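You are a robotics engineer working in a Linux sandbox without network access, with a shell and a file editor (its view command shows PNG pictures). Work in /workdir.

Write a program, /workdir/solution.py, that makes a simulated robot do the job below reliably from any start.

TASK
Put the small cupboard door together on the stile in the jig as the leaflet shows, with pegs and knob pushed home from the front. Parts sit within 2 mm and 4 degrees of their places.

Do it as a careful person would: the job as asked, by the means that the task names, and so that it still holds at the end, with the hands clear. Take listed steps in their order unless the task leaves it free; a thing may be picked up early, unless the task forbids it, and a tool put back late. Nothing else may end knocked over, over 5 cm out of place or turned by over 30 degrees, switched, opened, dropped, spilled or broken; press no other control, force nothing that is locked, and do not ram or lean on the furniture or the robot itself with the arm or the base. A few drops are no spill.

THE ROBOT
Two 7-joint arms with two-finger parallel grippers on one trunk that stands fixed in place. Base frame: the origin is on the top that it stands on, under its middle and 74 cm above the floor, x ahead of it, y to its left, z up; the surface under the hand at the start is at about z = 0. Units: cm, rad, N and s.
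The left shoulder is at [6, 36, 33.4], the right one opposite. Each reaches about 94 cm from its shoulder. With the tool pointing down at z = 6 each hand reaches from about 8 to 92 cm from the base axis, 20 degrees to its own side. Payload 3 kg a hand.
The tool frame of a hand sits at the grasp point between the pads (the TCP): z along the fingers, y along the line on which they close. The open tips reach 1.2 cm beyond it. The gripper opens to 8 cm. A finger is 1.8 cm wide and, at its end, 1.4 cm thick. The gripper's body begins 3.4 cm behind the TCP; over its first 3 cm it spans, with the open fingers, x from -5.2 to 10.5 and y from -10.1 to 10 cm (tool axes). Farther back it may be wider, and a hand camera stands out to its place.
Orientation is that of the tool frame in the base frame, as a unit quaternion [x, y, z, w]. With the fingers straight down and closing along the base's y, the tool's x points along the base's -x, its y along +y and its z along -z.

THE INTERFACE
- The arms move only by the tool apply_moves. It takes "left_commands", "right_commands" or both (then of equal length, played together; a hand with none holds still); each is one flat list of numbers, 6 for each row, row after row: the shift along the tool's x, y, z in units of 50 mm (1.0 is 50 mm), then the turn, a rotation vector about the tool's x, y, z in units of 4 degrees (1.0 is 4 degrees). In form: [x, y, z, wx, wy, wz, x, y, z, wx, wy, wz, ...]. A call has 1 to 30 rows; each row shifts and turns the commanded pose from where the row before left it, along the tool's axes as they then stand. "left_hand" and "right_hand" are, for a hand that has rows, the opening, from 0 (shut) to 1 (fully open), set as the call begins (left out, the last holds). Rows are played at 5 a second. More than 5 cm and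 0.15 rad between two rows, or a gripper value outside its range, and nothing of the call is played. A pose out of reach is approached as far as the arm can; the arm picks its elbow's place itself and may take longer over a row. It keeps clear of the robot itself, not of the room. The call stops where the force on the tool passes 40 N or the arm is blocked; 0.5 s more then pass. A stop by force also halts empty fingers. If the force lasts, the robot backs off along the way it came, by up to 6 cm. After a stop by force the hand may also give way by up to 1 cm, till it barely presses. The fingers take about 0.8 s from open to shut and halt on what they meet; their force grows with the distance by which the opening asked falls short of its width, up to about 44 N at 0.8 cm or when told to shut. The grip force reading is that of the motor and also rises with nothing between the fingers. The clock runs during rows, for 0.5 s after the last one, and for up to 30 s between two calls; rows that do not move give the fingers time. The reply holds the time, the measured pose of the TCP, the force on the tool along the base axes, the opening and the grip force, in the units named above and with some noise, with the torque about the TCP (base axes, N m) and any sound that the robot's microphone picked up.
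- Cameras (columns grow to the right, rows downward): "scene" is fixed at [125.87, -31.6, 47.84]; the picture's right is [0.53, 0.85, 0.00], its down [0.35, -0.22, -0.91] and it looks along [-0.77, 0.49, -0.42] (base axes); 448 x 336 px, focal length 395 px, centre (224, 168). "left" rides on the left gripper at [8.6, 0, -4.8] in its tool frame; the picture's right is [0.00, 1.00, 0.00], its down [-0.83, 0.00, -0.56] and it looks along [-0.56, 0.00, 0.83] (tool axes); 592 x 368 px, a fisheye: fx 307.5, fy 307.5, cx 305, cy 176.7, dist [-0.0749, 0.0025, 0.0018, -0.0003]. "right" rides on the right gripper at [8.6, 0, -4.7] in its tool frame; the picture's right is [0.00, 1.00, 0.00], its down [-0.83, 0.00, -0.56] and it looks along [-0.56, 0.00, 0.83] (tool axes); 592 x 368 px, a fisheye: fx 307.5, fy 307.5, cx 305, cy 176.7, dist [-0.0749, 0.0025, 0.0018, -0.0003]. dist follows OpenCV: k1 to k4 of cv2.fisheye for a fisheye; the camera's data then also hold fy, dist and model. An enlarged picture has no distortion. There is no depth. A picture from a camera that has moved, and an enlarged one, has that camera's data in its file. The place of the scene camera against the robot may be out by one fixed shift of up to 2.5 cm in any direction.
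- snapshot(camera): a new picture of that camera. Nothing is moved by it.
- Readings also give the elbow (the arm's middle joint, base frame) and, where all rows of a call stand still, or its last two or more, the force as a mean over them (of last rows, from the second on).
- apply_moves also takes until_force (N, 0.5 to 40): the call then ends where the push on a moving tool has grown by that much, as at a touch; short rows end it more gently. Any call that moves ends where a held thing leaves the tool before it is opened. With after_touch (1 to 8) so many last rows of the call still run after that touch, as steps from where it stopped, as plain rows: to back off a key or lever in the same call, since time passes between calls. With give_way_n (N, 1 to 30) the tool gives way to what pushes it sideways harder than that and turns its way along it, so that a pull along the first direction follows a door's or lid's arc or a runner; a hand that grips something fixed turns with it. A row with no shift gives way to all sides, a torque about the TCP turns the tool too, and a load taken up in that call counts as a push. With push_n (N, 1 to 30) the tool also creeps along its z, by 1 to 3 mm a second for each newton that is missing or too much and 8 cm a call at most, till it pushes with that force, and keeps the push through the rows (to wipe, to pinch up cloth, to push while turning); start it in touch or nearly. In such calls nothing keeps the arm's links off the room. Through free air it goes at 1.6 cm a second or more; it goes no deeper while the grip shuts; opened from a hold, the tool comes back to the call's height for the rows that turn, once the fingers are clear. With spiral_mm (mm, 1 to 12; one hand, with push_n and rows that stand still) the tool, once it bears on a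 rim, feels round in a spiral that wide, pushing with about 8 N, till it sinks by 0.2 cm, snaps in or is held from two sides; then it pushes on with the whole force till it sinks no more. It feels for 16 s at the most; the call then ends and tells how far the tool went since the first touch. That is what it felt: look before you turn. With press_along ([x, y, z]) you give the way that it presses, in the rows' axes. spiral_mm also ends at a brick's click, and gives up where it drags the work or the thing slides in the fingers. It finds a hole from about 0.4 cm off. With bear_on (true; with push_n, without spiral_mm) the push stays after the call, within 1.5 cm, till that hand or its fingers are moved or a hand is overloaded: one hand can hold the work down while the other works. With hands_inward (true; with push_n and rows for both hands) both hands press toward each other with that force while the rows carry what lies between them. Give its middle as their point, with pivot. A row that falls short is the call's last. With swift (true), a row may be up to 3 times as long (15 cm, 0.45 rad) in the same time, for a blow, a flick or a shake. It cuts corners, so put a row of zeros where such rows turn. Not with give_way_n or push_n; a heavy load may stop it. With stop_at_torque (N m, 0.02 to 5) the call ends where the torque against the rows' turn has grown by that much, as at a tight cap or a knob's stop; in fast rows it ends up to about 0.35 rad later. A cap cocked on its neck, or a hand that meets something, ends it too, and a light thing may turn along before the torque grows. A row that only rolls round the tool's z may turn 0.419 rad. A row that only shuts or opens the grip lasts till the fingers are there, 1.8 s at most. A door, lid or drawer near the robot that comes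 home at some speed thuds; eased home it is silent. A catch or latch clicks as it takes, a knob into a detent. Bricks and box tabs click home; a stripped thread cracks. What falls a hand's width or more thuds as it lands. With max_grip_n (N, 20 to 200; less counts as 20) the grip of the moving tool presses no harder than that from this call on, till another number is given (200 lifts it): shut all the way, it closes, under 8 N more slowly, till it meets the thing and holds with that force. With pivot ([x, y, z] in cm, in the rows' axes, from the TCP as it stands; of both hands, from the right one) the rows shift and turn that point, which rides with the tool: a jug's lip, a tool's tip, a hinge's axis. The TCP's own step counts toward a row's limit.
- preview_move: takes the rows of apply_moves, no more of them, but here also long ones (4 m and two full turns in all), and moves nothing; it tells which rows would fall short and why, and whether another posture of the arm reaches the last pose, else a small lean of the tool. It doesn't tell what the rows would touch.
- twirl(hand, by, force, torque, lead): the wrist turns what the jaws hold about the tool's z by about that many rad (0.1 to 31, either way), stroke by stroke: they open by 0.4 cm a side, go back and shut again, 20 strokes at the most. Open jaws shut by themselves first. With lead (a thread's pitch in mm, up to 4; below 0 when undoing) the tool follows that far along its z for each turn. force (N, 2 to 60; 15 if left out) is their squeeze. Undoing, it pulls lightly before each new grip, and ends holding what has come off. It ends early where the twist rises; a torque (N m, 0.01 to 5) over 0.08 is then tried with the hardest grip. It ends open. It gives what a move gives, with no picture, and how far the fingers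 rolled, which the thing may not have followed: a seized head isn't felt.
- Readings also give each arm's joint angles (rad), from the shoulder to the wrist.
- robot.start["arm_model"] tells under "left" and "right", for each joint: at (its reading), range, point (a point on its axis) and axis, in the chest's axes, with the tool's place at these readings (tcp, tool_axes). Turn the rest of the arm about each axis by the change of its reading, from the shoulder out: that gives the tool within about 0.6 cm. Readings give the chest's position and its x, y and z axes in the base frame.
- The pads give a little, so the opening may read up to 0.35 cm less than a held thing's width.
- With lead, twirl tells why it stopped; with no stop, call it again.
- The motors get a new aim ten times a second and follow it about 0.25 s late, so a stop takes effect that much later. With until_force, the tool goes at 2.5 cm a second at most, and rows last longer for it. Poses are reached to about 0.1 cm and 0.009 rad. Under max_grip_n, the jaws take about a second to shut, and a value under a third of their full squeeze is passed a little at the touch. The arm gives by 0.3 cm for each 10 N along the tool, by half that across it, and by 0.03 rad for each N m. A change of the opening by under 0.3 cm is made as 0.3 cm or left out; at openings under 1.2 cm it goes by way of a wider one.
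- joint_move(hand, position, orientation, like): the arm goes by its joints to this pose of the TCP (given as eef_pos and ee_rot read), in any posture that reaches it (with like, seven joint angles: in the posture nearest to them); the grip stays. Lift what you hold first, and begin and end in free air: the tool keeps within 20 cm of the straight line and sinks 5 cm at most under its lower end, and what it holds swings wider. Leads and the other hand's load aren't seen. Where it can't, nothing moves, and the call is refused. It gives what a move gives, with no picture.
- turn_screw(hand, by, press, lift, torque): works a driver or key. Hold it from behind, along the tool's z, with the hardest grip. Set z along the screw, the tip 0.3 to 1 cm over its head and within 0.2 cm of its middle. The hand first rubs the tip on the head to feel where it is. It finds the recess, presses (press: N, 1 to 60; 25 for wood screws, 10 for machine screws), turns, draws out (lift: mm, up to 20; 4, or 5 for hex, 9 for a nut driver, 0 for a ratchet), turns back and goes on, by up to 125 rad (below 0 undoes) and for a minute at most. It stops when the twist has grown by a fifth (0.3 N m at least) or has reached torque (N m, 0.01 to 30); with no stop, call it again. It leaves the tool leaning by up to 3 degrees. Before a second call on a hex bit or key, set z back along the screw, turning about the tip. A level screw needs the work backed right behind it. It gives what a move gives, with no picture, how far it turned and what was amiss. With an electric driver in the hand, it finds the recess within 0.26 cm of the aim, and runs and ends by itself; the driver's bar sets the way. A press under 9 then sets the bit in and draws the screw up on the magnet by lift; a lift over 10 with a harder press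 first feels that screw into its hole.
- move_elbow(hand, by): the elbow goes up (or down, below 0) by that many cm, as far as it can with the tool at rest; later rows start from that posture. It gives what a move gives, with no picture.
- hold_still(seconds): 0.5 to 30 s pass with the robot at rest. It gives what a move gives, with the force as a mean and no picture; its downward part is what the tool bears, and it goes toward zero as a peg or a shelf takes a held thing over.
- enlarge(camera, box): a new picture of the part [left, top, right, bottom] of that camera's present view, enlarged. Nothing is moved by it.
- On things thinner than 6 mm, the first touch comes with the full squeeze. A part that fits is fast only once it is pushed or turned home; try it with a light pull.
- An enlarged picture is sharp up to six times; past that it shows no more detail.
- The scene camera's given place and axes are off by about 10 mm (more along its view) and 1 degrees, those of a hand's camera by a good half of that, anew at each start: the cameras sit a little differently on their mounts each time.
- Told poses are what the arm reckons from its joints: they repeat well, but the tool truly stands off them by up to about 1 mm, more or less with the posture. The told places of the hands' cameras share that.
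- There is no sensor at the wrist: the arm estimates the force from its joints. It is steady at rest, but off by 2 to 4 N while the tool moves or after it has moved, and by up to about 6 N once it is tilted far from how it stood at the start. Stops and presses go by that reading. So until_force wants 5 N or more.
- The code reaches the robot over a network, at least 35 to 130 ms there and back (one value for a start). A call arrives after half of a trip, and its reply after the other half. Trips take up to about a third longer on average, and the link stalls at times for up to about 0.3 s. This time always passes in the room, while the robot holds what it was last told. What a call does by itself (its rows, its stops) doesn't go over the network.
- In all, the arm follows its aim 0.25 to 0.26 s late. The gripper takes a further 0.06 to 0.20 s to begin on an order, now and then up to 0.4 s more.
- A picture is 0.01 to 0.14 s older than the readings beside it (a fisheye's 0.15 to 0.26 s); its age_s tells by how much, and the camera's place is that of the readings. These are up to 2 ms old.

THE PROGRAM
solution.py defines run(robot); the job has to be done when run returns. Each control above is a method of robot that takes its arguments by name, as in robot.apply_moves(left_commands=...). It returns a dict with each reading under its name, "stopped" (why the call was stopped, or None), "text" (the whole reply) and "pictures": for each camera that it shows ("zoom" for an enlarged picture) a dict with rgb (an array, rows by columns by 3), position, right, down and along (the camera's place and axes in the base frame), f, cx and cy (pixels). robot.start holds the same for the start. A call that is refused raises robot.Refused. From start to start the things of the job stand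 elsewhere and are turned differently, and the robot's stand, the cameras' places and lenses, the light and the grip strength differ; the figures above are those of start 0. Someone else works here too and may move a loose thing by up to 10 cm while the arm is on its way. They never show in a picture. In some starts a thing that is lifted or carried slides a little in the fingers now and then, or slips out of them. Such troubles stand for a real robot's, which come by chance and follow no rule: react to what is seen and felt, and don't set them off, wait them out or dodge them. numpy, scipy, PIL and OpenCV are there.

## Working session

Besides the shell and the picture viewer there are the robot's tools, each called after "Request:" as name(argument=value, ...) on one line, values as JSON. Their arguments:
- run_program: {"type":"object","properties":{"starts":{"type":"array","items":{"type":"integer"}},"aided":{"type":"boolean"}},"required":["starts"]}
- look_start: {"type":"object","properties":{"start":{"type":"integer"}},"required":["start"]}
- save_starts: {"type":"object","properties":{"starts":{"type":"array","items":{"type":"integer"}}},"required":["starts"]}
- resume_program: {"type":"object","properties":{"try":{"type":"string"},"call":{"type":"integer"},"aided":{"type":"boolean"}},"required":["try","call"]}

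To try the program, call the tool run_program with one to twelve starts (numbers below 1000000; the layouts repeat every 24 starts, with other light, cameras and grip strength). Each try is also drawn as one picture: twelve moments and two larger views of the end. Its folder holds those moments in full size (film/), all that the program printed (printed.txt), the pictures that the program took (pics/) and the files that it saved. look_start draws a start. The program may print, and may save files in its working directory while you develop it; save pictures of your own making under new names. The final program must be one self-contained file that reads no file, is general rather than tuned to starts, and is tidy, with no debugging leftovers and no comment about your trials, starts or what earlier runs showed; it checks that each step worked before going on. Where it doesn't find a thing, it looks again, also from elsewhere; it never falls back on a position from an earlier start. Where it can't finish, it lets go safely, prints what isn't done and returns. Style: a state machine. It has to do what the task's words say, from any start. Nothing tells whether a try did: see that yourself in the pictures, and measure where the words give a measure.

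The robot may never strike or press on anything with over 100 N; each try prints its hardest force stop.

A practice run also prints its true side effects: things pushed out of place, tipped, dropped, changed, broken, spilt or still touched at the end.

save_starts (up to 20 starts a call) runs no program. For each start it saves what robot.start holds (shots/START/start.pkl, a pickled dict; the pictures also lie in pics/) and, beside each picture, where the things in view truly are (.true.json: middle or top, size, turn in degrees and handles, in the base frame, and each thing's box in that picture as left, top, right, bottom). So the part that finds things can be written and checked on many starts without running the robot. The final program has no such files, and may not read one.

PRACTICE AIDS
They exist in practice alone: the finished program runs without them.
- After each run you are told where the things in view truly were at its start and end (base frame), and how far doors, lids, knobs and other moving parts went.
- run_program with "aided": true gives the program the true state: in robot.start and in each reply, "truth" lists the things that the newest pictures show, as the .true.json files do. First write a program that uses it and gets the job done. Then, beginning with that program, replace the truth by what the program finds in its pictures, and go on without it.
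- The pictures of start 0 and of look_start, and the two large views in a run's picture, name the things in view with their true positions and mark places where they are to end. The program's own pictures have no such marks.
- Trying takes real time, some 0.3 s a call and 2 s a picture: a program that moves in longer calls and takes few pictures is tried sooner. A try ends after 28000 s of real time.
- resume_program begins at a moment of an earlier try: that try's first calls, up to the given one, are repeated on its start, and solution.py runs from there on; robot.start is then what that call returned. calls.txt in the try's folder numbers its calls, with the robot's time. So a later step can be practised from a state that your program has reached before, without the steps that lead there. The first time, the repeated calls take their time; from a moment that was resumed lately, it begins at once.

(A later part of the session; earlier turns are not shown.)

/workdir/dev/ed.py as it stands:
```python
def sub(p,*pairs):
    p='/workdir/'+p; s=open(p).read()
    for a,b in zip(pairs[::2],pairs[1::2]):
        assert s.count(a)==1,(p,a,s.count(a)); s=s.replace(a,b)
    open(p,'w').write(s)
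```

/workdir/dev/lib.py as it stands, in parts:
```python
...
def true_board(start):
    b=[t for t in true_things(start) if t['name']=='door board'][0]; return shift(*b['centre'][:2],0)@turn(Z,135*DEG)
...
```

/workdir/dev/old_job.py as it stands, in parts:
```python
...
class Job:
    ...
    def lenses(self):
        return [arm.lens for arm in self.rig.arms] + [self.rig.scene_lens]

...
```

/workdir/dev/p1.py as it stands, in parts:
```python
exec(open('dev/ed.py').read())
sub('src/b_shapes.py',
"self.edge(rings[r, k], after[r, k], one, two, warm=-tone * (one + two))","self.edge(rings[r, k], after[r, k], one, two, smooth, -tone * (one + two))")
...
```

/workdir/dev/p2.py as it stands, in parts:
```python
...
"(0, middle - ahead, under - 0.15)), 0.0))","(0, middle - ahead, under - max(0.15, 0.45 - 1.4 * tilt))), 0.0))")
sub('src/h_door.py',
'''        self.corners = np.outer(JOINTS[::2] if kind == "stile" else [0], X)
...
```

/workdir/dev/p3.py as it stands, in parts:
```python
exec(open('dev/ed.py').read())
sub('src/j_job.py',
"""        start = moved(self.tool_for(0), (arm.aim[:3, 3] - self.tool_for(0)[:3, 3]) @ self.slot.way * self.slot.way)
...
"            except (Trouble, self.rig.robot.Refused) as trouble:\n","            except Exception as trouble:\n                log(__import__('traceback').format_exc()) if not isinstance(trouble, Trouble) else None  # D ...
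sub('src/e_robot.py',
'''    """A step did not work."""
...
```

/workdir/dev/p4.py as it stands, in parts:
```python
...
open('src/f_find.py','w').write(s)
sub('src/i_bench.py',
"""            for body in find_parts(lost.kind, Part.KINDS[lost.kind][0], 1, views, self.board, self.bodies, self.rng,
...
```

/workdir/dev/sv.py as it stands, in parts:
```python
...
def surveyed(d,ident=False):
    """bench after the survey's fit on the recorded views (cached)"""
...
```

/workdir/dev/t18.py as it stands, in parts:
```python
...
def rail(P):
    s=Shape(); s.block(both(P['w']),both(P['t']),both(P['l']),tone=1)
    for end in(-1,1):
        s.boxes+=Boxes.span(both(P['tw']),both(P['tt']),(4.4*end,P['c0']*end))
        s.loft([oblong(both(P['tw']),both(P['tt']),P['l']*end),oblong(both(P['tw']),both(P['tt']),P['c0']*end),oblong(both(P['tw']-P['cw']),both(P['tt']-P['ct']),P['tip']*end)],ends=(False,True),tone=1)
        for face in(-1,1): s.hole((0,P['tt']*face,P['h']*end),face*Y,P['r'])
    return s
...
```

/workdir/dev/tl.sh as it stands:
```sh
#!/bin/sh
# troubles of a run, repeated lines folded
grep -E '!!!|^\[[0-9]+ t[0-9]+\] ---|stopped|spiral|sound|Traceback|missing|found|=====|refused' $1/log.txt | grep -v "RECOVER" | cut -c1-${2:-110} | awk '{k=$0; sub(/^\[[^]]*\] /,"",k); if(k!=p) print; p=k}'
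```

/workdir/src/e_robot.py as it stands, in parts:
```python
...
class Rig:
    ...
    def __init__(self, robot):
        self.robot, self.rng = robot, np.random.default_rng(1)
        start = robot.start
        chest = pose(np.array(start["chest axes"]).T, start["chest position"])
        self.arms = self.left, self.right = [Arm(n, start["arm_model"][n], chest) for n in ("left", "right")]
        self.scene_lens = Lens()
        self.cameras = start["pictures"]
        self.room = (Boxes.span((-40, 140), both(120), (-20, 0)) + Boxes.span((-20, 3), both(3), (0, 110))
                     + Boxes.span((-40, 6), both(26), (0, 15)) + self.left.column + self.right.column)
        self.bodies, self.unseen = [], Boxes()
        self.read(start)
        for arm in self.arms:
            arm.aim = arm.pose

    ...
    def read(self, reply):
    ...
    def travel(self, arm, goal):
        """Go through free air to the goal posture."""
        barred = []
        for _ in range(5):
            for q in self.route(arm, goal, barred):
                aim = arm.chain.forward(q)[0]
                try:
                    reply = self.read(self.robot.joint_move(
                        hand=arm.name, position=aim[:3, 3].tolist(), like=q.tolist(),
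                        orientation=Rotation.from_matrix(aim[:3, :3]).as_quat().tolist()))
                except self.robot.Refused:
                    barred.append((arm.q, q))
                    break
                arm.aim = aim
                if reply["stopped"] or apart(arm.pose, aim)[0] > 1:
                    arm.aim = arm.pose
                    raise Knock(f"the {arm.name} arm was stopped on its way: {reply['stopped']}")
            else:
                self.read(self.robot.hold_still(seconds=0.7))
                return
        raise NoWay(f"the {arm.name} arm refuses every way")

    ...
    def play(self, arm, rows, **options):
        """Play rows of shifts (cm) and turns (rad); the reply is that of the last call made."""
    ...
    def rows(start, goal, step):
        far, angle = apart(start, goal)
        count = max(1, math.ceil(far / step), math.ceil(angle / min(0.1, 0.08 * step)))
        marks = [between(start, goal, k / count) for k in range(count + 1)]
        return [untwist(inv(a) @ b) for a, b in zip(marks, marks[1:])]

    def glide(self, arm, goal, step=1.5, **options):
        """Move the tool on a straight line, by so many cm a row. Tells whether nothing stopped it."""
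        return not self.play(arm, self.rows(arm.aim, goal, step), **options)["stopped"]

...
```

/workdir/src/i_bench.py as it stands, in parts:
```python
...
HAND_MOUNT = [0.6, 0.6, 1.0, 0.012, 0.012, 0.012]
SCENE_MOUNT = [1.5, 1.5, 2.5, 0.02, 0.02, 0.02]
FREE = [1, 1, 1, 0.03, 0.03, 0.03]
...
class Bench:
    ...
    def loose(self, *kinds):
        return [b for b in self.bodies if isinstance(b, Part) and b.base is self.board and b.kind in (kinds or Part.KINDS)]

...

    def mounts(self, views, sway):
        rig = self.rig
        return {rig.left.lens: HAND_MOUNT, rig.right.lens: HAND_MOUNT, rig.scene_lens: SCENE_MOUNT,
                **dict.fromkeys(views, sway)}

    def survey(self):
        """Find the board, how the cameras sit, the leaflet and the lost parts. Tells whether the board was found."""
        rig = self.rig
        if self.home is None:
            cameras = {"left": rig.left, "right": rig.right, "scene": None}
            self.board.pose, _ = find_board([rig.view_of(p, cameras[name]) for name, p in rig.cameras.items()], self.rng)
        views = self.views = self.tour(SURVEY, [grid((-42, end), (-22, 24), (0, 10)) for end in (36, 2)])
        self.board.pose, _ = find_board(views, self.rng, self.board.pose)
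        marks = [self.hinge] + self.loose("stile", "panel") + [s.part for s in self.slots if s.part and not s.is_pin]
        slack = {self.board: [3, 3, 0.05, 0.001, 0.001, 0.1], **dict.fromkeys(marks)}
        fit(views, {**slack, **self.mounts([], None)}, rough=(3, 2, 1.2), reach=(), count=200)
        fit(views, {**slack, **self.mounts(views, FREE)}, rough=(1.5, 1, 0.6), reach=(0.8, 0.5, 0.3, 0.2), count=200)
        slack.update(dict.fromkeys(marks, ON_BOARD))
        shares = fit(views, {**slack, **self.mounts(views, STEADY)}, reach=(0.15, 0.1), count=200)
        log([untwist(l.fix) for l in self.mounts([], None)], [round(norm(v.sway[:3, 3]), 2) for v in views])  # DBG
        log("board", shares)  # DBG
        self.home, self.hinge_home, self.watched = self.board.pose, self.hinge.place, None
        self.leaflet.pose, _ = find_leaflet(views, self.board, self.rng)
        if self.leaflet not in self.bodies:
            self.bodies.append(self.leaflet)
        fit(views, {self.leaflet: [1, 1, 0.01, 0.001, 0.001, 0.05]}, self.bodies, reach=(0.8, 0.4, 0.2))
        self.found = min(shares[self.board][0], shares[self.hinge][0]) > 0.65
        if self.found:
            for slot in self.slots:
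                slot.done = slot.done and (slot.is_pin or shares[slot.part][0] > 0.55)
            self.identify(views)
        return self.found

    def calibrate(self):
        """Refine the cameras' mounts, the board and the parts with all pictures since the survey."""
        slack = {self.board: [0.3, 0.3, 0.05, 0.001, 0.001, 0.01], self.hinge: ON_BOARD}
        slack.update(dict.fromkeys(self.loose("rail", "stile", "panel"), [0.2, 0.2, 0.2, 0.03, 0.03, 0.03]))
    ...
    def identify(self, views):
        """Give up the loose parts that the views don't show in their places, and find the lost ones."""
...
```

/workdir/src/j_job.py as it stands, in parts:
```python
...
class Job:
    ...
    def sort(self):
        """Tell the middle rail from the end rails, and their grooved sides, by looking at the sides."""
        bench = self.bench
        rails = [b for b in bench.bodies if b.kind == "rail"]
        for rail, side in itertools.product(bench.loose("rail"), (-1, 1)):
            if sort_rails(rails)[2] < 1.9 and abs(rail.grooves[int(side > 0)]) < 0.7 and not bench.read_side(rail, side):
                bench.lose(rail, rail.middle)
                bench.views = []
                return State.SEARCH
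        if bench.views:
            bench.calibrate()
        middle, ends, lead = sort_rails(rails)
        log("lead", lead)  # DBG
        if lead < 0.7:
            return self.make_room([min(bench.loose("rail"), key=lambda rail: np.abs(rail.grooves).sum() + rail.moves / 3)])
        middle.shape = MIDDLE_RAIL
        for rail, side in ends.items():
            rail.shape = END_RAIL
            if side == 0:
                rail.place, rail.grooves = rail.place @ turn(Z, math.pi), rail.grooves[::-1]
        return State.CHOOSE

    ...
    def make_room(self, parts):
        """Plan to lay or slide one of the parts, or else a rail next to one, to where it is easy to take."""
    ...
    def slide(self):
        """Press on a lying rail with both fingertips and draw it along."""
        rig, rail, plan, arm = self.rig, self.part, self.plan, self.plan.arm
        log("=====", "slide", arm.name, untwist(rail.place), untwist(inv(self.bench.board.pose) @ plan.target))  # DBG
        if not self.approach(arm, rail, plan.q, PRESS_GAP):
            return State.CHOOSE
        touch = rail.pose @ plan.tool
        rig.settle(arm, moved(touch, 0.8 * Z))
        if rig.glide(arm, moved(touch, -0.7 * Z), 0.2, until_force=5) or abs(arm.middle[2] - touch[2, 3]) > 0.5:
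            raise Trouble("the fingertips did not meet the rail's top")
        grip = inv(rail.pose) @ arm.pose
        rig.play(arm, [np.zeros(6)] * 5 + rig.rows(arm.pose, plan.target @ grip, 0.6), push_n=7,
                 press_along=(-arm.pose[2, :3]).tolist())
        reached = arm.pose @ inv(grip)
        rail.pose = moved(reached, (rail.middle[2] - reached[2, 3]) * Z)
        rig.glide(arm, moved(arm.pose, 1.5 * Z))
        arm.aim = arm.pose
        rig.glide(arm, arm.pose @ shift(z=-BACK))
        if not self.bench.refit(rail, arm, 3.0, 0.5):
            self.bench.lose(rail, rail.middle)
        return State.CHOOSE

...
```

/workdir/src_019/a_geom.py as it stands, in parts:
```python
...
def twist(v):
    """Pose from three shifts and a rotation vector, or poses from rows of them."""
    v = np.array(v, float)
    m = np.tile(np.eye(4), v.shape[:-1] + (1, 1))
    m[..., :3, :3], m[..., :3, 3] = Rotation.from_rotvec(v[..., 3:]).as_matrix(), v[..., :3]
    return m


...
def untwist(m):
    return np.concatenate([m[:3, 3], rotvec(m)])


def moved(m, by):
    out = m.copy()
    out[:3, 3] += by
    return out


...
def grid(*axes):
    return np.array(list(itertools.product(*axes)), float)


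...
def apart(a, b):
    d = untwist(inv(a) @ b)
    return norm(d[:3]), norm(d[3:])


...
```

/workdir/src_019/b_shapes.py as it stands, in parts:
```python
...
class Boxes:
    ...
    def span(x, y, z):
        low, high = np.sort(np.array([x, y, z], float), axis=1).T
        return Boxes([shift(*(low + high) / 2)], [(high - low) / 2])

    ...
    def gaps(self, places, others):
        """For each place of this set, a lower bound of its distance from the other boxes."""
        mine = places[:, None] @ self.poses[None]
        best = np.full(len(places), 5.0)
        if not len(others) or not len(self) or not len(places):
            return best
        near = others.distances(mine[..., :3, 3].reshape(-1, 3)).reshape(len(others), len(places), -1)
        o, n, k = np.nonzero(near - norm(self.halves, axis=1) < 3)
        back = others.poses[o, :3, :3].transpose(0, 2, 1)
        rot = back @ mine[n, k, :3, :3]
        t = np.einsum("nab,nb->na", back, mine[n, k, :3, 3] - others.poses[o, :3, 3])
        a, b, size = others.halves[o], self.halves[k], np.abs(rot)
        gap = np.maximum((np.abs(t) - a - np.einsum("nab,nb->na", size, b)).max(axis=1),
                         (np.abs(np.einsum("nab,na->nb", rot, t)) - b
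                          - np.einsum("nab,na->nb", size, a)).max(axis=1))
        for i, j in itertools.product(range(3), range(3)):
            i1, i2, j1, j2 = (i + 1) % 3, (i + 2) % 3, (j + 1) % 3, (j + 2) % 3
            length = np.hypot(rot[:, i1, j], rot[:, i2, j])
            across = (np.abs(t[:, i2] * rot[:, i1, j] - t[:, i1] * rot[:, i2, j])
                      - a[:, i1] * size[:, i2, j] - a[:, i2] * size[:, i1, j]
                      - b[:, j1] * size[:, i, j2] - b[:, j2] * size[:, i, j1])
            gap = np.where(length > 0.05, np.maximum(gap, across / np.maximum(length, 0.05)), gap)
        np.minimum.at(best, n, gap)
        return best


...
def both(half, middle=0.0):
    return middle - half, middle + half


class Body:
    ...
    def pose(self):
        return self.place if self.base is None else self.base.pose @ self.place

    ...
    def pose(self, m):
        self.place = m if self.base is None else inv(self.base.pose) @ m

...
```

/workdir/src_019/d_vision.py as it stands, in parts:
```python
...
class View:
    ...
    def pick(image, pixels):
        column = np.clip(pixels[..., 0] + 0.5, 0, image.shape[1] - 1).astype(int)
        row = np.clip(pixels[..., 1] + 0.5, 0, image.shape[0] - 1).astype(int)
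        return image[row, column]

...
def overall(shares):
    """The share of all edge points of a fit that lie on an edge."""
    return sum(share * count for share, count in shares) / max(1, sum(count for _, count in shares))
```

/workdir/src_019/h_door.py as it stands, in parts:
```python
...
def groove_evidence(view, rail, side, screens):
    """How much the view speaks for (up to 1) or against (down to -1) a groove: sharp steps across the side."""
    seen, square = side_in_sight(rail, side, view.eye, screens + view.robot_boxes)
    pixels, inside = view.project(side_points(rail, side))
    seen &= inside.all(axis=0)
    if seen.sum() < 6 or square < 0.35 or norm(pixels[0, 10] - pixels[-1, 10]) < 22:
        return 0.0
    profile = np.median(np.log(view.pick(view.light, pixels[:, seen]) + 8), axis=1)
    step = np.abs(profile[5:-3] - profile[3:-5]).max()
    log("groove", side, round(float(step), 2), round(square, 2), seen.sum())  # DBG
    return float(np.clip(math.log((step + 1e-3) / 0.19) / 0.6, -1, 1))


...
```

```bash
cd /workdir; head -30 runs/022_start21/log.txt | cut -c1-260; cat dev/sv.py dev/t31.py; grep -h -m1 -A1 "^\[[0-9]* t[0-9]*\] \[" runs/022*/log.txt runs/019*/log.txt | grep -v "^--" | cut -c1-230
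```

```text
[0 t0] --- SURVEY
[30 t48] [-0.209 -0.052  0.563 -0.004 -0.008 -0.002] [-0.078  0.163  0.707 -0.    -0.    -0.003] [-8.178 -5.071 -2.855 -0.032  0.085 -0.066] 0.04 0.01 0.01 0.03 0.03 0.02 0.04 0.02 0.0 0.01
[30 t48] board board:0.82/1999 hinge:0.77/1905 stile:0.91/1677 panel:0.60/299 panel:0.67/236
[30 t48] find weak rail 0.62
[30 t48] find weak rail 0.62
[30 t48] find weak rail 0.62
[31 t48] track 0.43 0.43 [0. 0. 0.]
[31 t48] --- SEARCH
[54 t114] find weak rail 0.62
[54 t114] find weak rail 0.62
[54 t114] find weak rail 0.62
[84 t185] [-0.258 -0.118  0.639 -0.005 -0.007 -0.002] [-0.112  0.16   0.754  0.002 -0.001 -0.003] [-8.156 -4.325 -3.148 -0.023  0.085 -0.063] 0.03 0.04 0.03 0.04 0.03 0.01 0.03 0.02 0.0 0.0
[84 t185] board board:0.79/2000 hinge:0.78/1918 stile:0.92/1681 panel:0.65/304 panel:0.72/300
[84 t185] find weak rail 0.62
[84 t185] find weak rail 0.62
[84 t185] find weak rail 0.62
[84 t185] !!! trouble in SEARCH a rail is not to be found
[84 t185] --- RECOVER
[86 t217] track 0.39 0.39 [ 0.  0. -0.]
[86 t217] --- SEARCH
[109 t253] missing panel 0.44 50
[109 t253] find weak panel 0.62
[109 t253] find weak rail 0.79
[109 t253] found rail [-30.304  -6.991   2.452   0.096  -2.172  -2.159]
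[109 t253] find weak rail 0.62
[109 t253] find weak rail 0.62
[139 t330] [-0.269 -0.123  0.573 -0.005 -0.007 -0.003] [-0.099  0.197  0.749  0.001 -0.    -0.004] [-7.344 -3.85  -1.114 -0.025  0.074 -0.058] 0.02 0.02 0.05 0.06 0.05 0.02 0.04 0.02 0.03 0.02
[139 t330] board board:0.82/2000 hinge:0.80/1931 stile:0.90/1674 panel:0.63/267
[139 t330] find weak panel 0.62
[139 t330] find weak rail 0.62
exec(open('/workdir/dev/lib.py').read())
def surveyed(d,ident=False):
    """bench after the survey's fit on the recorded views (cached)"""
    it=records(d); st=next(it)[2]
    class R: start=st; Refused=KeyError
    job=Job(R); rig=job.rig; b=job.bench; arms={"left": rig.left, "right": rig.right, "scene": None}; vs=[]; ns=0
    v0=[rig.view_of(p, arms[n]) for n,p in st['pictures'].items()]
    for n,kw,r in it:
        if isinstance(r,str): continue
        rig.read(r)
        if n=='enlarge':
            vs.append(rig.view_of(r['pictures']['zoom'],arms[kw['camera']])); ns+=kw['camera']=='scene'
            if ns==2: break
    b.tour=lambda *a:vs; c=d+'/sv.pkl'
    if glob.glob(c):
        B,H,L,fx,sw,pl=pickle.load(open(c,'rb')); b.home=b.board.pose=B; b.hinge.place=b.hinge_home=H; b.leaflet.pose=L; b.bodies.append(b.leaflet); b.found=True; b.views=vs
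        rig.left.lens.fix,rig.right.lens.fix,rig.scene_lens.fix=fx
        for v,s in zip(vs,sw): v.sway=s
        for p,m in zip(b.loose(),pl): p.place=m
    else:
        b.home=b.board.pose=find_board(v0,b.rng)[0]; old=b.identify; b.identify=lambda v:None; b.survey(); b.identify=old
        pickle.dump((b.home,b.hinge.place,b.leaflet.pose,[l.fix for l in(rig.left.lens,rig.right.lens,rig.scene_lens)],[v.sway for v in vs],[p.place for p in b.loose()]),open(c,'wb'))
    return job,vs
import sys; A=sys.argv[1:]
exec(open('/workdir/dev/sv.py').read())
L=[]
def log(*a):
    if str(a[0]).startswith('find'): L.append(a[2])
D=sorted(glob.glob('/workdir/runs/01[089]*'))[int(A[0])::2]
for d in D:
    s=int(d.split('start')[1]); T=[t['centre'] for t in true_things(s) if 'rail' in t['name']]; out=[]; t0=time.process_time()
    for rep in range(3):
        job,vs=surveyed(d); b=job.bench; b.rng=np.random.default_rng(rep); L.clear(); b.identify(vs)
        e=[min(norm(r.middle-t) for t in T) for r in b.loose('rail')]
        out.append('/'.join(map(str,L))+('' if len(e)==3 and max(e)<.5 else f' BAD{np.round(e,1)}'))
    print(d[-11:],*out,round(time.process_time()-t0),flush=True)
[30 t47] [ 0.322 -0.6    1.061  0.002  0.006  0.008] [-0.088 -0.082 -0.54   0.01  -0.002 -0.006] [ 0.004  0.629  0.948  0.018  0.007 -0.001] 0.04 0.05 0.03 0.03 0.02 0.04 0.02 0.04 0.0 0.0
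[30 t47] board board:0.83/1984 hinge:0.93/1818 stile:0.96/1626 panel:0.82/292 panel:0.86/298
[30 t47] [-0.08   0.093 -0.034  0.003  0.003 -0.001] [ 0.136  0.253 -0.003 -0.001  0.005 -0.007] [ 0.505  0.706 -1.254  0.015 -0.005  0.   ] 0.05 0.04 0.02 0.05 0.03 0.04 0.03 0.02 0.0 0.0
[30 t47] board board:0.87/1941 hinge:0.95/1879 stile:0.96/1458 panel:0.77/275 panel:0.76/223
[30 t45] [ 0.109  0.071  0.691 -0.002  0.006  0.003] [ 0.03  -0.468 -0.137 -0.008  0.001  0.001] [-0.137  1.597  0.135  0.006 -0.003 -0.01 ] 0.05 0.02 0.03 0.05 0.03 0.04 0.06 0.03 0.0 0.0
[30 t45] board board:0.83/1992 hinge:0.96/1943 stile:0.96/1626 panel:0.80/308 panel:0.75/243
[31 t49] [-0.397 -0.009 -2.133 -0.008  0.005  0.004] [-0.338 -0.337 -0.069 -0.002  0.011 -0.011] [ 0.178  0.012  0.13  -0.004  0.011 -0.003] 0.03 0.05 0.02 0.03 0.04 0.03 0.06 0.03 0.01 0.01
[31 t49] board board:0.86/1998 hinge:0.91/1902 stile:0.95/1745 panel:0.83/286 panel:0.82/290
[30 t51] [-0.767 -0.74  -0.496  0.001  0.001 -0.007] [ 0.646 -0.58  -0.766 -0.003  0.001  0.007] [-0.811  1.558  2.273 -0.016 -0.004 -0.02 ] 0.02 0.03 0.03 0.05 0.04 0.04 0.05 0.04 0.0 0.0
[30 t51] board board:0.85/2000 hinge:0.90/1980 stile:0.96/1659 panel:0.76/311 panel:0.70/257
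[30 t48] [-0.168 -0.351 -0.177 -0.001  0.002 -0.002] [-0.27  -0.721 -0.18  -0.004  0.003  0.007] [ 1.052  0.089  0.607  0.015 -0.005  0.007] 0.02 0.02 0.03 0.02 0.02 0.02 0.02 0.02 0.0 0.0
[30 t48] board board:0.88/1991 hinge:0.95/1931 stile:0.96/1598 panel:0.79/285 panel:0.76/271
[30 t47] [ 0.069  0.497 -1.299 -0.    -0.006  0.007] [-0.228  0.522  0.814 -0.009  0.006 -0.   ] [ 0.381  0.412 -0.533 -0.005 -0.003 -0.008] 0.03 0.04 0.02 0.06 0.03 0.03 0.02 0.02 0.0 0.0
[30 t47] board board:0.86/1991 hinge:0.91/1881 stile:0.94/1600 panel:0.82/284 panel:0.84/291
[32 t43] [-0.565 -0.307 -0.249 -0.001 -0.009  0.008] [-0.202  0.425 -1.845 -0.006 -0.016 -0.007] [-0.613  1.204  0.794  0.006  0.016  0.013] 0.02 0.02 0.02 0.03 0.03 0.03 0.03 0.02 0.0 0.0
[32 t43] board board:0.89/2000 hinge:0.94/1873 stile:0.97/1472 panel:0.81/245 panel:0.81/258
[30 t55] [-0.328 -0.551 -0.103 -0.004 -0.002  0.003] [ 0.448 -0.442 -0.249 -0.     0.     0.002] [ 0.138  1.402  0.409  0.013 -0.012 -0.017] 0.03 0.02 0.02 0.06 0.03 0.02 0.04 0.03 0.01 0.01
[30 t55] board board:0.87/2000 hinge:0.92/1933 stile:0.92/1662 panel:0.92/395 panel:0.85/286
[30 t48] [-0.209 -0.052  0.563 -0.004 -0.008 -0.002] [-0.078  0.163  0.707 -0.    -0.    -0.003] [-8.178 -5.071 -2.855 -0.032  0.085 -0.066] 0.04 0.01 0.01 0.03 0.03 0.02 0.04 0.02 0.0 0.01
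[30 t48] board board:0.82/1999 hinge:0.77/1905 stile:0.91/1677 panel:0.60/299 panel:0.67/236
[30 t48] [ 0.098 -0.065 -0.592 -0.005  0.007 -0.001] [-0.255  0.279 -0.194 -0.    -0.005  0.005] [-1.413  0.869  1.763  0.016 -0.006  0.012] 0.03 0.03 0.02 0.02 0.02 0.03 0.01 0.03 0.0 0.0
[30 t48] board board:0.85/2000 hinge:0.91/1930 stile:0.93/1658 panel:0.84/297 panel:0.88/211
[33 t52] [-0.059  0.228  0.26  -0.002  0.002  0.006] [-0.393 -0.288 -0.666  0.01   0.01   0.002] [ 0.958  1.809  1.177 -0.001  0.003  0.018] 0.07 0.06 0.03 0.07 0.07 0.05 0.05 0.06 0.0 0.0
[33 t52] board board:0.87/1966 hinge:0.92/1823 stile:0.95/1640 panel:0.83/300 panel:0.79/293
[31 t50] [ 0.228 -0.246  0.279 -0.001  0.009 -0.011] [ 0.089  0.104 -0.387  0.007  0.003 -0.   ] [ 0.451  1.366 -1.074 -0.013 -0.018 -0.021] 0.01 0.01 0.03 0.03 0.02 0.02 0.02 0.01 0.0 0.0
[31 t50] board board:0.89/1988 hinge:0.94/2000 stile:0.95/1694 panel:0.79/285 panel:0.76/223
[30 t47] [ 0.25  -0.048 -0.588 -0.003 -0.007 -0.005] [ 0.016  0.825  0.124 -0.004  0.005 -0.003] [-0.279  2.416 -1.492 -0.002  0.001  0.003] 0.02 0.03 0.03 0.04 0.04 0.05 0.03 0.02 0.0 0.0
[30 t47] board board:0.85/1941 hinge:0.93/1926 stile:0.97/1607 panel:0.82/273 panel:0.86/223
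[30 t46] [ 0.316  0.046 -0.735 -0.002  0.008  0.004] [ 0.508 -0.255  0.296  0.005  0.006  0.005] [-0.117  1.515  0.578  0.018  0.009  0.007] 0.05 0.03 0.02 0.05 0.05 0.05 0.05 0.01 0.0 0.0
[30 t46] board board:0.88/1981 hinge:0.94/1864 stile:0.96/1633 panel:0.75/255 panel:0.82/169
[30 t50] [ 0.479  0.185 -1.058 -0.    -0.006 -0.   ] [-0.462  0.04  -1.277 -0.004 -0.002 -0.006] [ 1.092  1.08   1.791  0.018 -0.019 -0.026] 0.02 0.02 0.02 0.03 0.02 0.03 0.01 0.02 0.0 0.0
[30 t50] board board:0.90/2000 hinge:0.94/1936 stile:0.94/1609 panel:0.83/286 panel:0.82/297
[30 t52] [-0.29   0.293  1.354 -0.007 -0.014  0.005] [-0.159 -0.022 -0.682  0.004 -0.006 -0.009] [-0.5    0.61   0.58   0.014 -0.009 -0.007] 0.02 0.02 0.01 0.03 0.01 0.01 0.01 0.02 0.0 0.0
[30 t52] board board:0.89/2000 hinge:0.91/1945 stile:0.96/1736 panel:0.85/324 panel:0.84/296
[30 t46] [ 0.577 -0.241 -1.954 -0.011  0.005 -0.007] [ 0.018 -0.395  0.154  0.002  0.011 -0.004] [-0.553  2.315 -0.088  0.006 -0.01   0.003] 0.05 0.02 0.02 0.07 0.06 0.06 0.06 0.02 0.0 0.0
[30 t46] board board:0.85/1973 hinge:0.90/2000 stile:0.93/1715 panel:0.71/365 panel:0.68/297
[30 t56] [-0.314 -0.098 -0.411  0.003 -0.    -0.009] [ 0.094 -0.428 -0.858 -0.007  0.004 -0.005] [-0.508  2.131 -0.678  0.016  0.007 -0.002] 0.05 0.03 0.03 0.07 0.01 0.04 0.03 0.03 0.01 0.0
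[30 t56] board board:0.86/2000 hinge:0.94/1954 stile:0.96/1745 panel:0.77/320 panel:0.76/235
[31 t45] [-0.178  0.409 -0.014  0.007  0.001  0.005] [-0.588  0.    -0.563 -0.008  0.006  0.012] [-0.133  0.582  0.507  0.008  0.02   0.012] 0.02 0.02 0.03 0.04 0.03 0.04 0.02 0.01 0.0 0.0
[31 t45] board board:0.84/1983 hinge:0.94/1727 stile:0.96/1349 panel:0.77/224 panel:0.82/193
[30 t44] [ 0.1   -0.153  0.874 -0.007 -0.003 -0.007] [ 0.437 -0.007  1.116 -0.005 -0.    -0.004] [ 0.36   1.315  1.812  0.    -0.006 -0.   ] 0.05 0.04 0.03 0.04 0.03 0.04 0.04 0.03 0.0 0.0
[30 t44] board board:0.87/2000 hinge:0.96/1897 stile:0.96/1618 panel:0.80/306 panel:0.79/252
[30 t50] [ 0.095 -0.142  0.755  0.005  0.001 -0.001] [-0.211  0.396  0.914 -0.007 -0.008  0.006] [ 0.017  1.312 -0.466 -0.004  0.013 -0.009] 0.02 0.03 0.02 0.04 0.03 0.03 0.04 0.02 0.0 0.0
[30 t50] board board:0.90/2000 hinge:0.93/1916 stile:0.96/1607 panel:0.86/284 panel:0.87/262
[32 t47] [ 0.199  0.136 -1.071  0.003 -0.003 -0.012] [-0.432  0.22  -0.719  0.004  0.001  0.006] [ 0.105  1.897  2.006 -0.002 -0.    -0.01 ] 0.06 0.04 0.04 0.06 0.04 0.05 0.04 0.03 0.0 0.0
[32 t47] board board:0.89/1988 hinge:0.90/1940 stile:0.97/1749 panel:0.81/285 panel:0.82/240
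[30 t48] [ 0.205  0.326  0.356  0.     0.002 -0.003] [ 0.111  0.232  0.593 -0.007 -0.006 -0.   ] [ 0.267  1.564 -1.797  0.002  0.02  -0.006] 0.02 0.02 0.02 0.02 0.02 0.03 0.02 0.01 0.0 0.0
[30 t48] board board:0.85/2000 hinge:0.94/1883 stile:0.97/1628 panel:0.82/308 panel:0.81/227
```

```bash
cd /workdir; cp -r src src_022; cat > dev/e1.py <<'E'
exec(open('/workdir/dev/ed.py').read())
sub('src/i_bench.py',
'''    def mounts(self, views, sway):
        rig = self.rig
        return {rig.left.lens: HAND_MOUNT, rig.right.lens: HAND_MOUNT, rig.scene_lens: SCENE_MOUNT,
                **dict.fromkeys(views, sway)}
''','''    def mounts(self, views, sway):
        """The slack of the views and of their lenses."""
        return {**{view.lens: SCENE_MOUNT if view.lens is self.rig.scene_lens else HAND_MOUNT for view in views},
                **dict.fromkeys(views, sway)}

    def aim_scene_lens(self, views, marks):
        """Fit the scene camera to the marks from several starts. Gives the share of their edges that match."""
        lens, trials = self.rig.scene_lens, []
        starts = [twist((0, 0, 0, *step, 0)) for step in sorted(0.018 * grid(range(-2, 3), range(-2, 3)), key=norm)]
        for lens.fix, rough in [(lens.fix, ()), (starts[0], (2, 1))] + [(start, (1,)) for start in starts]:
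            shares = fit(views, {**dict.fromkeys(marks), **self.mounts(views, None)}, rough=rough,
                         reach=(0.8, 0.5, 0.3, 0.2, 0.1), count=150)
            trials.append((overall(shares.values()), lens.fix))
            if trials[-1][0] > 0.8:
                break
        share, lens.fix = max(trials, key=lambda trial: trial[0])
        log("scene", [round(t[0], 2) for t in trials])  # DBG
        return share
''',
'''        fit(views, {**slack, **self.mounts([], None)}, rough=(3, 2, 1.2), reach=(), count=200)
        fit(views, {**slack, **self.mounts(views, FREE)}, rough=(1.5, 1, 0.6), reach=(0.8, 0.5, 0.3, 0.2), count=200)
''','''        near, far = views[:-2], views[-2:]
        fit(near, {**slack, **self.mounts(near, None)}, rough=(3, 2, 1.2), reach=(), count=200)
        fit(near, {**slack, **self.mounts(near, FREE)}, rough=(1.5, 1, 0.6), reach=(0.8, 0.5, 0.3, 0.2), count=200)
        clear = self.aim_scene_lens(far, [self.board] + marks)
''',
'''        log([untwist(l.fix) for l in self.mounts([], None)],''','''        log([untwist(l.fix) for l in (rig.left.lens, rig.right.lens, rig.scene_lens)],''',
'''        self.found = min(shares[self.board][0], shares[self.hinge][0]) > 0.65
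''','''        self.found = min(shares[self.board][0], shares[self.hinge][0], clear) > 0.62
''',
'''            self.identify(views)
        return self.found

    def calibrate''','''            self.identify(views)
        else:
            rig.left.lens.fix = rig.right.lens.fix = np.eye(4)
        return self.found

    def calibrate''')
sub('src/h_door.py',
'''sharp steps across the side."""''','''steps up and down across the side."""''',
'''    profile = np.median(np.log(view.pick(view.light, pixels[:, seen]) + 8), axis=1)
    step = np.abs(profile[5:-3] - profile[3:-5]).max()
''','''    profiles = np.log(view.pick(view.light, pixels[2:-2, seen]) + 8)
    steps = np.median(profiles[2:] - profiles[:-2], axis=1)
    step = max(min(steps.max(), -steps.min()), 0.01)
''',
'''math.log((step + 1e-3) / 0.19) / 0.6''','''math.log(step / 0.11) / 0.6''')
sub('src/b_shapes.py',
'''        mine = places[:, None] @ self.poses[None]
        best = np.full(len(places), 5.0)
        if not len(others) or not len(self) or not len(places):
            return best
''','''        if len(places) > 200:
            return np.concatenate([self.gaps(some, others) for some in np.array_split(places, len(places) // 100)])
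        mine = places[:, None] @ self.poses[None]
        best = np.full(len(places), 5.0)
        if not len(others) or not len(self) or not len(places):
            return best
''')
sub('src/e_robot.py',
'''Boxes.span((-20, 3), both(3), (0, 110))''','''Boxes.span((-20, 5.5), both(5), (0, 110))''',
'''        """Go through free air to the goal posture."""
        barred = []
        for _ in range(5):
''','''        """Go through free air to the goal posture. A short leg that the joints refuse is felt along in a line."""
        barred = []
        for _ in range(10):
''',
'''                except self.robot.Refused:
                    barred.append((arm.q, q))
                    break
''','''                except self.robot.Refused:
                    if np.dot(apart(arm.pose, aim), (1, 15)) > 18:
                        barred.append((arm.q, q))
                        break
                    reply = self.play(arm, self.rows(arm.aim, aim, 1.0), until_force=12)
''')
sub('src/j_job.py',
'''        grip = inv(rail.pose) @ arm.pose
        rig.play(arm, [np.zeros(6)] * 5 + rig.rows(arm.pose, plan.target @ grip, 0.6), push_n=7,
                 press_along=(-arm.pose[2, :3]).tolist())
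''','''        grip = inv(rail.pose) @ arm.pose
        rig.glide(arm, moved(arm.pose, -0.25 * Z), 0.15)
        log("pressing", arm.force)  # DBG
        rig.glide(arm, moved(plan.target @ grip, -0.25 * Z), 0.6)
        log("slid", arm.force)  # DBG
''',
'''        if lead < 0.7:
            return self.make_room([min(bench.loose("rail"), key=lambda rail: np.abs(rail.grooves).sum() + rail.moves / 3)])
''','''        if lead < 0.7:
            doubtful = min(bench.loose("rail"), key=lambda rail: np.abs(rail.grooves).sum() + rail.moves / 2)
            doubtful.grooves /= 2
            return self.make_room([doubtful])
''')
E
python3 dev/e1.py; cat > dev/t38.py <<'E'
import sys; A=sys.argv[1:]
exec(open('/workdir/dev/sv.py').read())
import os
L=[]
def log(*a):
    if a[0]=='scene': L.append(a[1])
    if a[0]=='board': L.append({k.kind[:5]:round(v[0],2) for k,v in a[1].items()})
D=sorted(glob.glob('/workdir/runs/01[089]*')+glob.glob('/workdir/runs/022*'))[::-1][int(A[0])::2]
for d in D:
    if os.path.exists(d+'/sv.pkl'): os.remove(d+'/sv.pkl')
    s=int(d.split('start')[1]); t0=time.process_time(); L.clear()
    job,vs=surveyed(d); b=job.bench
    print(d[-11:],*L,untwist(job.rig.scene_lens.fix),untwist(inv(true_board(s))@b.home)[[0,1,5]].round(2),round(time.process_time()-t0),flush=True)
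E
export OMP_NUM_THREADS=1; (python3 dev/t38.py 0 > dev/o0.txt 2>&1 &  python3 dev/t38.py 1 > dev/o1.txt 2>&1; wait); cat dev/o0.txt dev/o1.txt | cut -c1-220
```

```text
022_start23 [0.39, 0.8, 0.38, 0.8, 0.4, 0.53, 0.25, 0.41, 0.8, 0.34, 0.39, 0.71, 0.35, 0.53, 0.3, 0.39, 0.46, 0.35, 0.38, 0.35, 0.41, 0.37, 0.26, 0.32, 0.32, 0.37, 0.32] {'board': 0.87, 'hinge': 0.92, 'stile': 0.95, 'pan
022_start21 [0.38, 0.41, 0.39, 0.48, 0.48, 0.47, 0.33, 0.45, 0.88] {'board': 0.88, 'hinge': 0.95, 'stile': 0.97, 'panel': 0.92} [-0.005  2.046  0.301 -0.005  0.02  -0.012] [ 0.1  -0.12  0.  ] 6
022_start19 [0.5, 0.84] {'board': 0.89, 'hinge': 0.95, 'stile': 0.97, 'panel': 0.81} [-0.621  1.196  0.786  0.006  0.016  0.013] [-0.02  0.03 -0.  ] 5
022_start17 [0.54, 0.86] {'board': 0.88, 'hinge': 0.95, 'stile': 0.95, 'panel': 0.76} [ 1.054  0.087  0.608  0.015 -0.005  0.007] [ 0.04 -0.08 -0.  ] 5
022_start15 [0.47, 0.88] {'board': 0.86, 'hinge': 0.91, 'stile': 0.95, 'panel': 0.83} [ 0.171  0.021  0.119 -0.004  0.011 -0.003] [-0.04 -0.03  0.  ] 5
022_start13 [0.82] {'board': 0.87, 'hinge': 0.95, 'stile': 0.96, 'panel': 0.76} [ 0.509  0.697 -1.26   0.014 -0.005  0.001] [ 0.   -0.09  0.  ] 4
/019_start9 [0.37, 0.38, 0.38, 0.4, 0.34, 0.56, 0.31, 0.39, 0.86] {'board': 0.85, 'hinge': 0.94, 'stile': 0.97, 'panel': 0.8} [ 0.269  1.562 -1.788  0.001  0.02  -0.006] [-0.02 -0.06  0.  ] 6
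/019_start7 [0.39, 0.59, 0.44, 0.53, 0.31, 0.86] {'board': 0.89, 'hinge': 0.94, 'stile': 0.96, 'panel': 0.88} [ 0.015  1.315 -0.465 -0.004  0.013 -0.009] [ 0.04 -0.06  0.  ] 6
/019_start5 [0.53, 0.84] {'board': 0.84, 'hinge': 0.94, 'stile': 0.96, 'panel': 0.82} [-0.133  0.582  0.507  0.008  0.02   0.012] [-0.01 -0.02 -0.  ] 4
/019_start3 [0.55, 0.81] {'board': 0.85, 'hinge': 0.9, 'stile': 0.92, 'panel': 0.68} [-0.543  2.302 -0.088  0.006 -0.01   0.003] [-0.05 -0.11 -0.  ] 5
019_start11 [0.36, 0.87] {'board': 0.9, 'hinge': 0.94, 'stile': 0.94, 'panel': 0.83} [ 1.069  1.086  1.771  0.018 -0.019 -0.026] [-0.13  0.02  0.  ] 5
/019_start1 [0.44, 0.83] {'board': 0.85, 'hinge': 0.93, 'stile': 0.97, 'panel': 0.86} [-0.281  2.427 -1.492 -0.002  0.001  0.003] [ 0.13 -0.05  0.  ] 5
/018_start7 [0.38, 0.56, 0.44, 0.49, 0.31, 0.59, 0.43, 0.39, 0.88] {'board': 0.91, 'hinge': 0.94, 'stile': 0.97, 'panel': 0.88} [ 0.035  1.314 -0.462 -0.004  0.013 -0.009] [ 0.04 -0.05  0.  ] 7
/018_start3 [0.54, 0.81] {'board': 0.85, 'hinge': 0.91, 'stile': 0.93, 'panel': 0.67} [-0.493  2.317 -0.063  0.006 -0.01   0.002] [-0.04 -0.1  -0.  ] 5
018_start19 [0.48, 0.86] {'board': 0.88, 'hinge': 0.94, 'stile': 0.97, 'panel': 0.79} [-0.684  1.141  0.773  0.006  0.016  0.013] [-0.02  0.03 -0.  ] 4
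010_start45 [0.33, 0.85] {'board': 0.92, 'hinge': 0.94, 'stile': 0.97, 'panel': 0.78} [-0.51   1.039 -2.21  -0.011  0.011 -0.004] [0.02 0.02 0.  ] 5
010_start42 [0.62, 0.82] {'board': 0.87, 'hinge': 0.94, 'stile': 0.93, 'panel': 0.79} [-0.046  1.543  1.547  0.005 -0.002 -0.018] [0.08 0.05 0.  ] 4
010_start37 [0.47, 0.85] {'board': 0.88, 'hinge': 0.95, 'stile': 0.96, 'panel': 0.82} [0.292 2.534 1.484 0.005 0.017 0.006] [-0.03  0.01  0.  ] 4
010_start35 [0.56, 0.84] {'board': 0.9, 'hinge': 0.94, 'stile': 0.94, 'panel': 0.75} [ 0.831  1.294 -1.833  0.007 -0.007 -0.008] [-0.03  0.04 -0.  ] 4
010_start30 [0.83] {'board': 0.88, 'hinge': 0.94, 'stile': 0.96, 'panel': 0.82} [-0.074  1.475 -0.22   0.01  -0.004 -0.029] [ 0.02 -0.03 -0.  ] 4
010_start28 [0.31, 0.44, 0.38, 0.36, 0.89] {'board': 0.89, 'hinge': 0.95, 'stile': 0.95, 'panel': 0.86} [-0.345  1.061 -0.151  0.002 -0.022 -0.   ] [-0.01  0.05  0.  ] 5
022_start22 [0.34, 0.32, 0.4, 0.25, 0.78, 0.43, 0.58, 0.38, 0.26, 0.84] {'board': 0.85, 'hinge': 0.91, 'stile': 0.93, 'panel': 0.88} [-1.421  0.94   1.776  0.017 -0.006  0.012] [-0.01 -0.07 -0.  ] 6
022_start20 [0.49, 0.9] {'board': 0.86, 'hinge': 0.92, 'stile': 0.92, 'panel': 0.83} [ 0.13   1.41   0.414  0.013 -0.012 -0.017] [-0.04 -0.   -0.  ] 5
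022_start18 [0.53, 0.85] {'board': 0.86, 'hinge': 0.91, 'stile': 0.94, 'panel': 0.83} [ 0.377  0.403 -0.547 -0.006 -0.003 -0.008] [-0.05  0.09 -0.  ] 5
022_start16 [0.3, 0.66, 0.45, 0.8, 0.43, 0.44, 0.36, 0.66, 0.39, 0.34, 0.43, 0.8, 0.3, 0.3, 0.26, 0.8, 0.3, 0.41, 0.32, 0.27, 0.31, 0.31, 0.34, 0.58, 0.28, 0.36, 0.26] {'board': 0.85, 'hinge': 0.91, 'stile': 0.96, 'panel
022_start14 [0.73, 0.85] {'board': 0.83, 'hinge': 0.95, 'stile': 0.96, 'panel': 0.75} [-0.143  1.603  0.135  0.006 -0.003 -0.009] [ 0.04 -0.08  0.  ] 5
022_start12 [0.32, 0.83] {'board': 0.84, 'hinge': 0.93, 'stile': 0.96, 'panel': 0.85} [ 0.067  0.641  0.851  0.018  0.007 -0.001] [ 0.04 -0.06  0.  ] 5
/019_start8 [0.46, 0.73, 0.47, 0.88] {'board': 0.89, 'hinge': 0.91, 'stile': 0.97, 'panel': 0.82} [ 0.104  1.902  2.005 -0.002 -0.    -0.01 ] [ 0.03 -0.01  0.  ] 5
/019_start6 [0.58, 0.83] {'board': 0.87, 'hinge': 0.96, 'stile': 0.96, 'panel': 0.79} [ 0.373  1.284  1.797 -0.    -0.006 -0.   ] [ 0.03 -0.1   0.  ] 5
/019_start4 [0.56, 0.87] {'board': 0.86, 'hinge': 0.94, 'stile': 0.96, 'panel': 0.77} [-0.51   2.122 -0.691  0.015  0.007 -0.002] [-0.05  0.16  0.  ] 5
/019_start2 [0.38, 0.86] {'board': 0.9, 'hinge': 0.91, 'stile': 0.96, 'panel': 0.86} [-0.5    0.614  0.583  0.014 -0.009 -0.007] [-0.06  0.06  0.  ] 5
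019_start10 [0.85] {'board': 0.88, 'hinge': 0.94, 'stile': 0.96, 'panel': 0.82} [-0.111  1.52   0.583  0.018  0.009  0.007] [ 0.13 -0.07 -0.  ] 4
/019_start0 [0.45, 0.85] {'board': 0.88, 'hinge': 0.94, 'stile': 0.95, 'panel': 0.75} [ 0.45   1.378 -1.074 -0.013 -0.018 -0.021] [ 0.02 -0.04 -0.  ] 5
/018_start5 [0.53, 0.84] {'board': 0.84, 'hinge': 0.93, 'stile': 0.96, 'panel': 0.8} [-0.149  0.579  0.515  0.008  0.02   0.012] [-0.   -0.02 -0.  ] 5
018_start23 [0.39, 0.8, 0.45, 0.8, 0.4, 0.46, 0.27, 0.42, 0.8, 0.32, 0.4, 0.67, 0.35, 0.52, 0.29, 0.39, 0.48, 0.34, 0.36, 0.35, 0.4, 0.37, 0.27, 0.32, 0.3, 0.37, 0.31] {'board': 0.87, 'hinge': 0.92, 'stile': 0.96, 'panel
018_start12 [0.33, 0.84] {'board': 0.83, 'hinge': 0.93, 'stile': 0.96, 'panel': 0.86} [ 0.061  0.676  0.907  0.018  0.007 -0.001] [ 0.04 -0.05  0.  ] 5
010_start44 [0.45, 0.86] {'board': 0.87, 'hinge': 0.96, 'stile': 0.93, 'panel': 0.94} [-0.493  1.679  0.461 -0.002 -0.012 -0.004] [-0.07  0.04 -0.  ] 4
010_start40 [0.87] {'board': 0.89, 'hinge': 0.93, 'stile': 0.96, 'panel': 0.91} [-0.126  1.53  -0.307  0.012 -0.001  0.005] [ 0.01 -0.04  0.  ] 4
010_start36 [0.44, 0.83] {'board': 0.84, 'hinge': 0.96, 'stile': 0.95, 'panel': 0.76} [-0.651  1.552  1.619 -0.012 -0.001  0.016] [-0.04 -0.02 -0.  ] 4
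010_start31 [0.32, 0.51, 0.41, 0.48, 0.37, 0.47, 0.32, 0.43, 0.81] {'board': 0.88, 'hinge': 0.9, 'stile': 0.95, 'panel': 0.89} [ 1.24   1.342 -1.061 -0.007  0.002  0.019] [ 0.04 -0.09  0.  ] 6
010_start29 [0.44, 0.72, 0.43, 0.86] {'board': 0.84, 'hinge': 0.93, 'stile': 0.97, 'panel': 0.96} [-0.339  2.471  2.833 -0.002  0.012 -0.002] [0.04 0.04 0.  ] 5
010_start27 [0.61, 0.89] {'board': 0.91, 'hinge': 0.97, 'stile': 0.97, 'panel': 0.8} [ 0.713  0.387  1.61  -0.003 -0.024 -0.003] [ 0.14  0.02 -0.  ] 4
```

```bash
cd /workdir; python3 - <<'E'
exec(open('/workdir/dev/ed.py').read())
sub('src/i_bench.py','0.018 * grid(range(-2, 3), range(-2, 3))','0.015 * grid(range(-3, 4), range(-3, 4))','''            if trials[-1][0] > 0.8:
                break
        share, lens.fix''','''            if trials[-1][0] > 0.78:
                break
        share, lens.fix''')
E
for d in runs/01[3-9]* runs/022*; do [ -f $d/log.txt ] && grep -E "=====|left the tool|left the fingers|sound|slid too far" $d/log.txt | awk -v d=$d '/=====/{p=$4" "$5" "$6; next} {print d, p, "|", substr($0,1,110)}'; done | grep -v "trouble in.*stopped on its way"; ls -d runs/01[3-9]* runs/022* | wc -l
```

```text
runs/015_start23 end rail left | [99 t168]    [apply_moves stopped] stopped in row 5 (left hand): the held thing left the tool; the commanded p
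runs/018_start19 end rail left | [110 t187]    [apply_moves stopped] stopped in row 7 (left hand): the held thing left the tool; the commanded 
runs/018_start3 knob left 1.4 | [584 t834]    [sound] heard thud
runs/019_start0 slide right [-29.727 | [43 t100]    [sound] heard thud
runs/019_start10 panel right 0.4 | [183 t286]    [apply_moves stopped] stopped in row 5 (right hand): the held thing left the tool; the commanded
runs/022_start13 knob stile left | [333 t514]    [joint_move stopped] stopped (left hand): the held thing left the tool; the commanded pose is no
runs/022_start13 knob stile left | [333 t514]    [sound]  thud
runs/022_start15 middle rail left | [81 t159]    [apply_moves stopped] stopped in row 6 (left hand): the held thing left the tool; the commanded p
runs/022_start17 lay rail right | [132 t225]    [joint_move stopped] stopped (right hand): the held thing left the tool; the commanded pose is n
40
```

```bash
cd /workdir; dev/tl.sh runs/022_start13 150 | head -50
```

```text
[0 t0] --- SURVEY
[30 t47] found rail [-4.994 16.831  2.412  1.419  0.81   0.831]
[30 t47] found rail [-17.192 -16.615   8.329   0.002   0.001   2.336]
[31 t47] --- SEARCH
[54 t114] found rail [-34.094   3.414   2.43    1.401  -0.836  -0.834]
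[55 t114] --- SORT
[81 t161] ===== middle rail left 3.1 True x [-0.    -0.5   -0.866] z [ 0.     0.866 -0.5  ] at [-0.007  4.318 12.124]
[108 t208] !!! trouble in INSERT the rail does not go in
[138 t240] ===== end rail left 2.4 True x [-0.    -0.5   -0.866] z [ 0.     0.866 -0.5  ] at [ 9.992  4.316 14.125]
[166 t284] !!! trouble in INSERT the rail does not go in
[196 t317] ===== end rail left 1.0 True x [-1.  0. -0.] z [ 0. -0. -1.] at [-10.007   5.022  15.923]
[237 t369] ===== panel right 0.4 True x [-1.  0. -0.] z [ 0. -0. -1.] at [-5.007  5.021 15.123]
[279 t432] ===== panel right 0.4 True x [-1.  0. -0.] z [ 0. -0. -1.] at [ 4.993  5.018 15.124]
[322 t495] ===== knob stile left 0.4 True x [ 1. -0.  0.] z [ 0. -0. -1.] at [-0.008  5.02  18.624]
[333 t514]    [joint_move stopped] stopped (left hand): the held thing left the tool; the commanded pose is now the meas
[333 t514]    [sound]  thud
[333 t514] !!! trouble in INSERT the left arm was stopped on its way: stopped (left hand): the held thing left the tool; the commanded pose is now the
[336 t519] --- SURVEY
[366 t567] missing stile 0.42 771
[367 t567] --- SEARCH
[390 t615] found stile [ -1.038 -10.401   2.411   1.613  -0.009  -0.008]
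[391 t615] !!! trouble in CHOOSE no hand can get at the stile
[403 t629] --- GIVE_UP
[403 t629] --- FINISH
```

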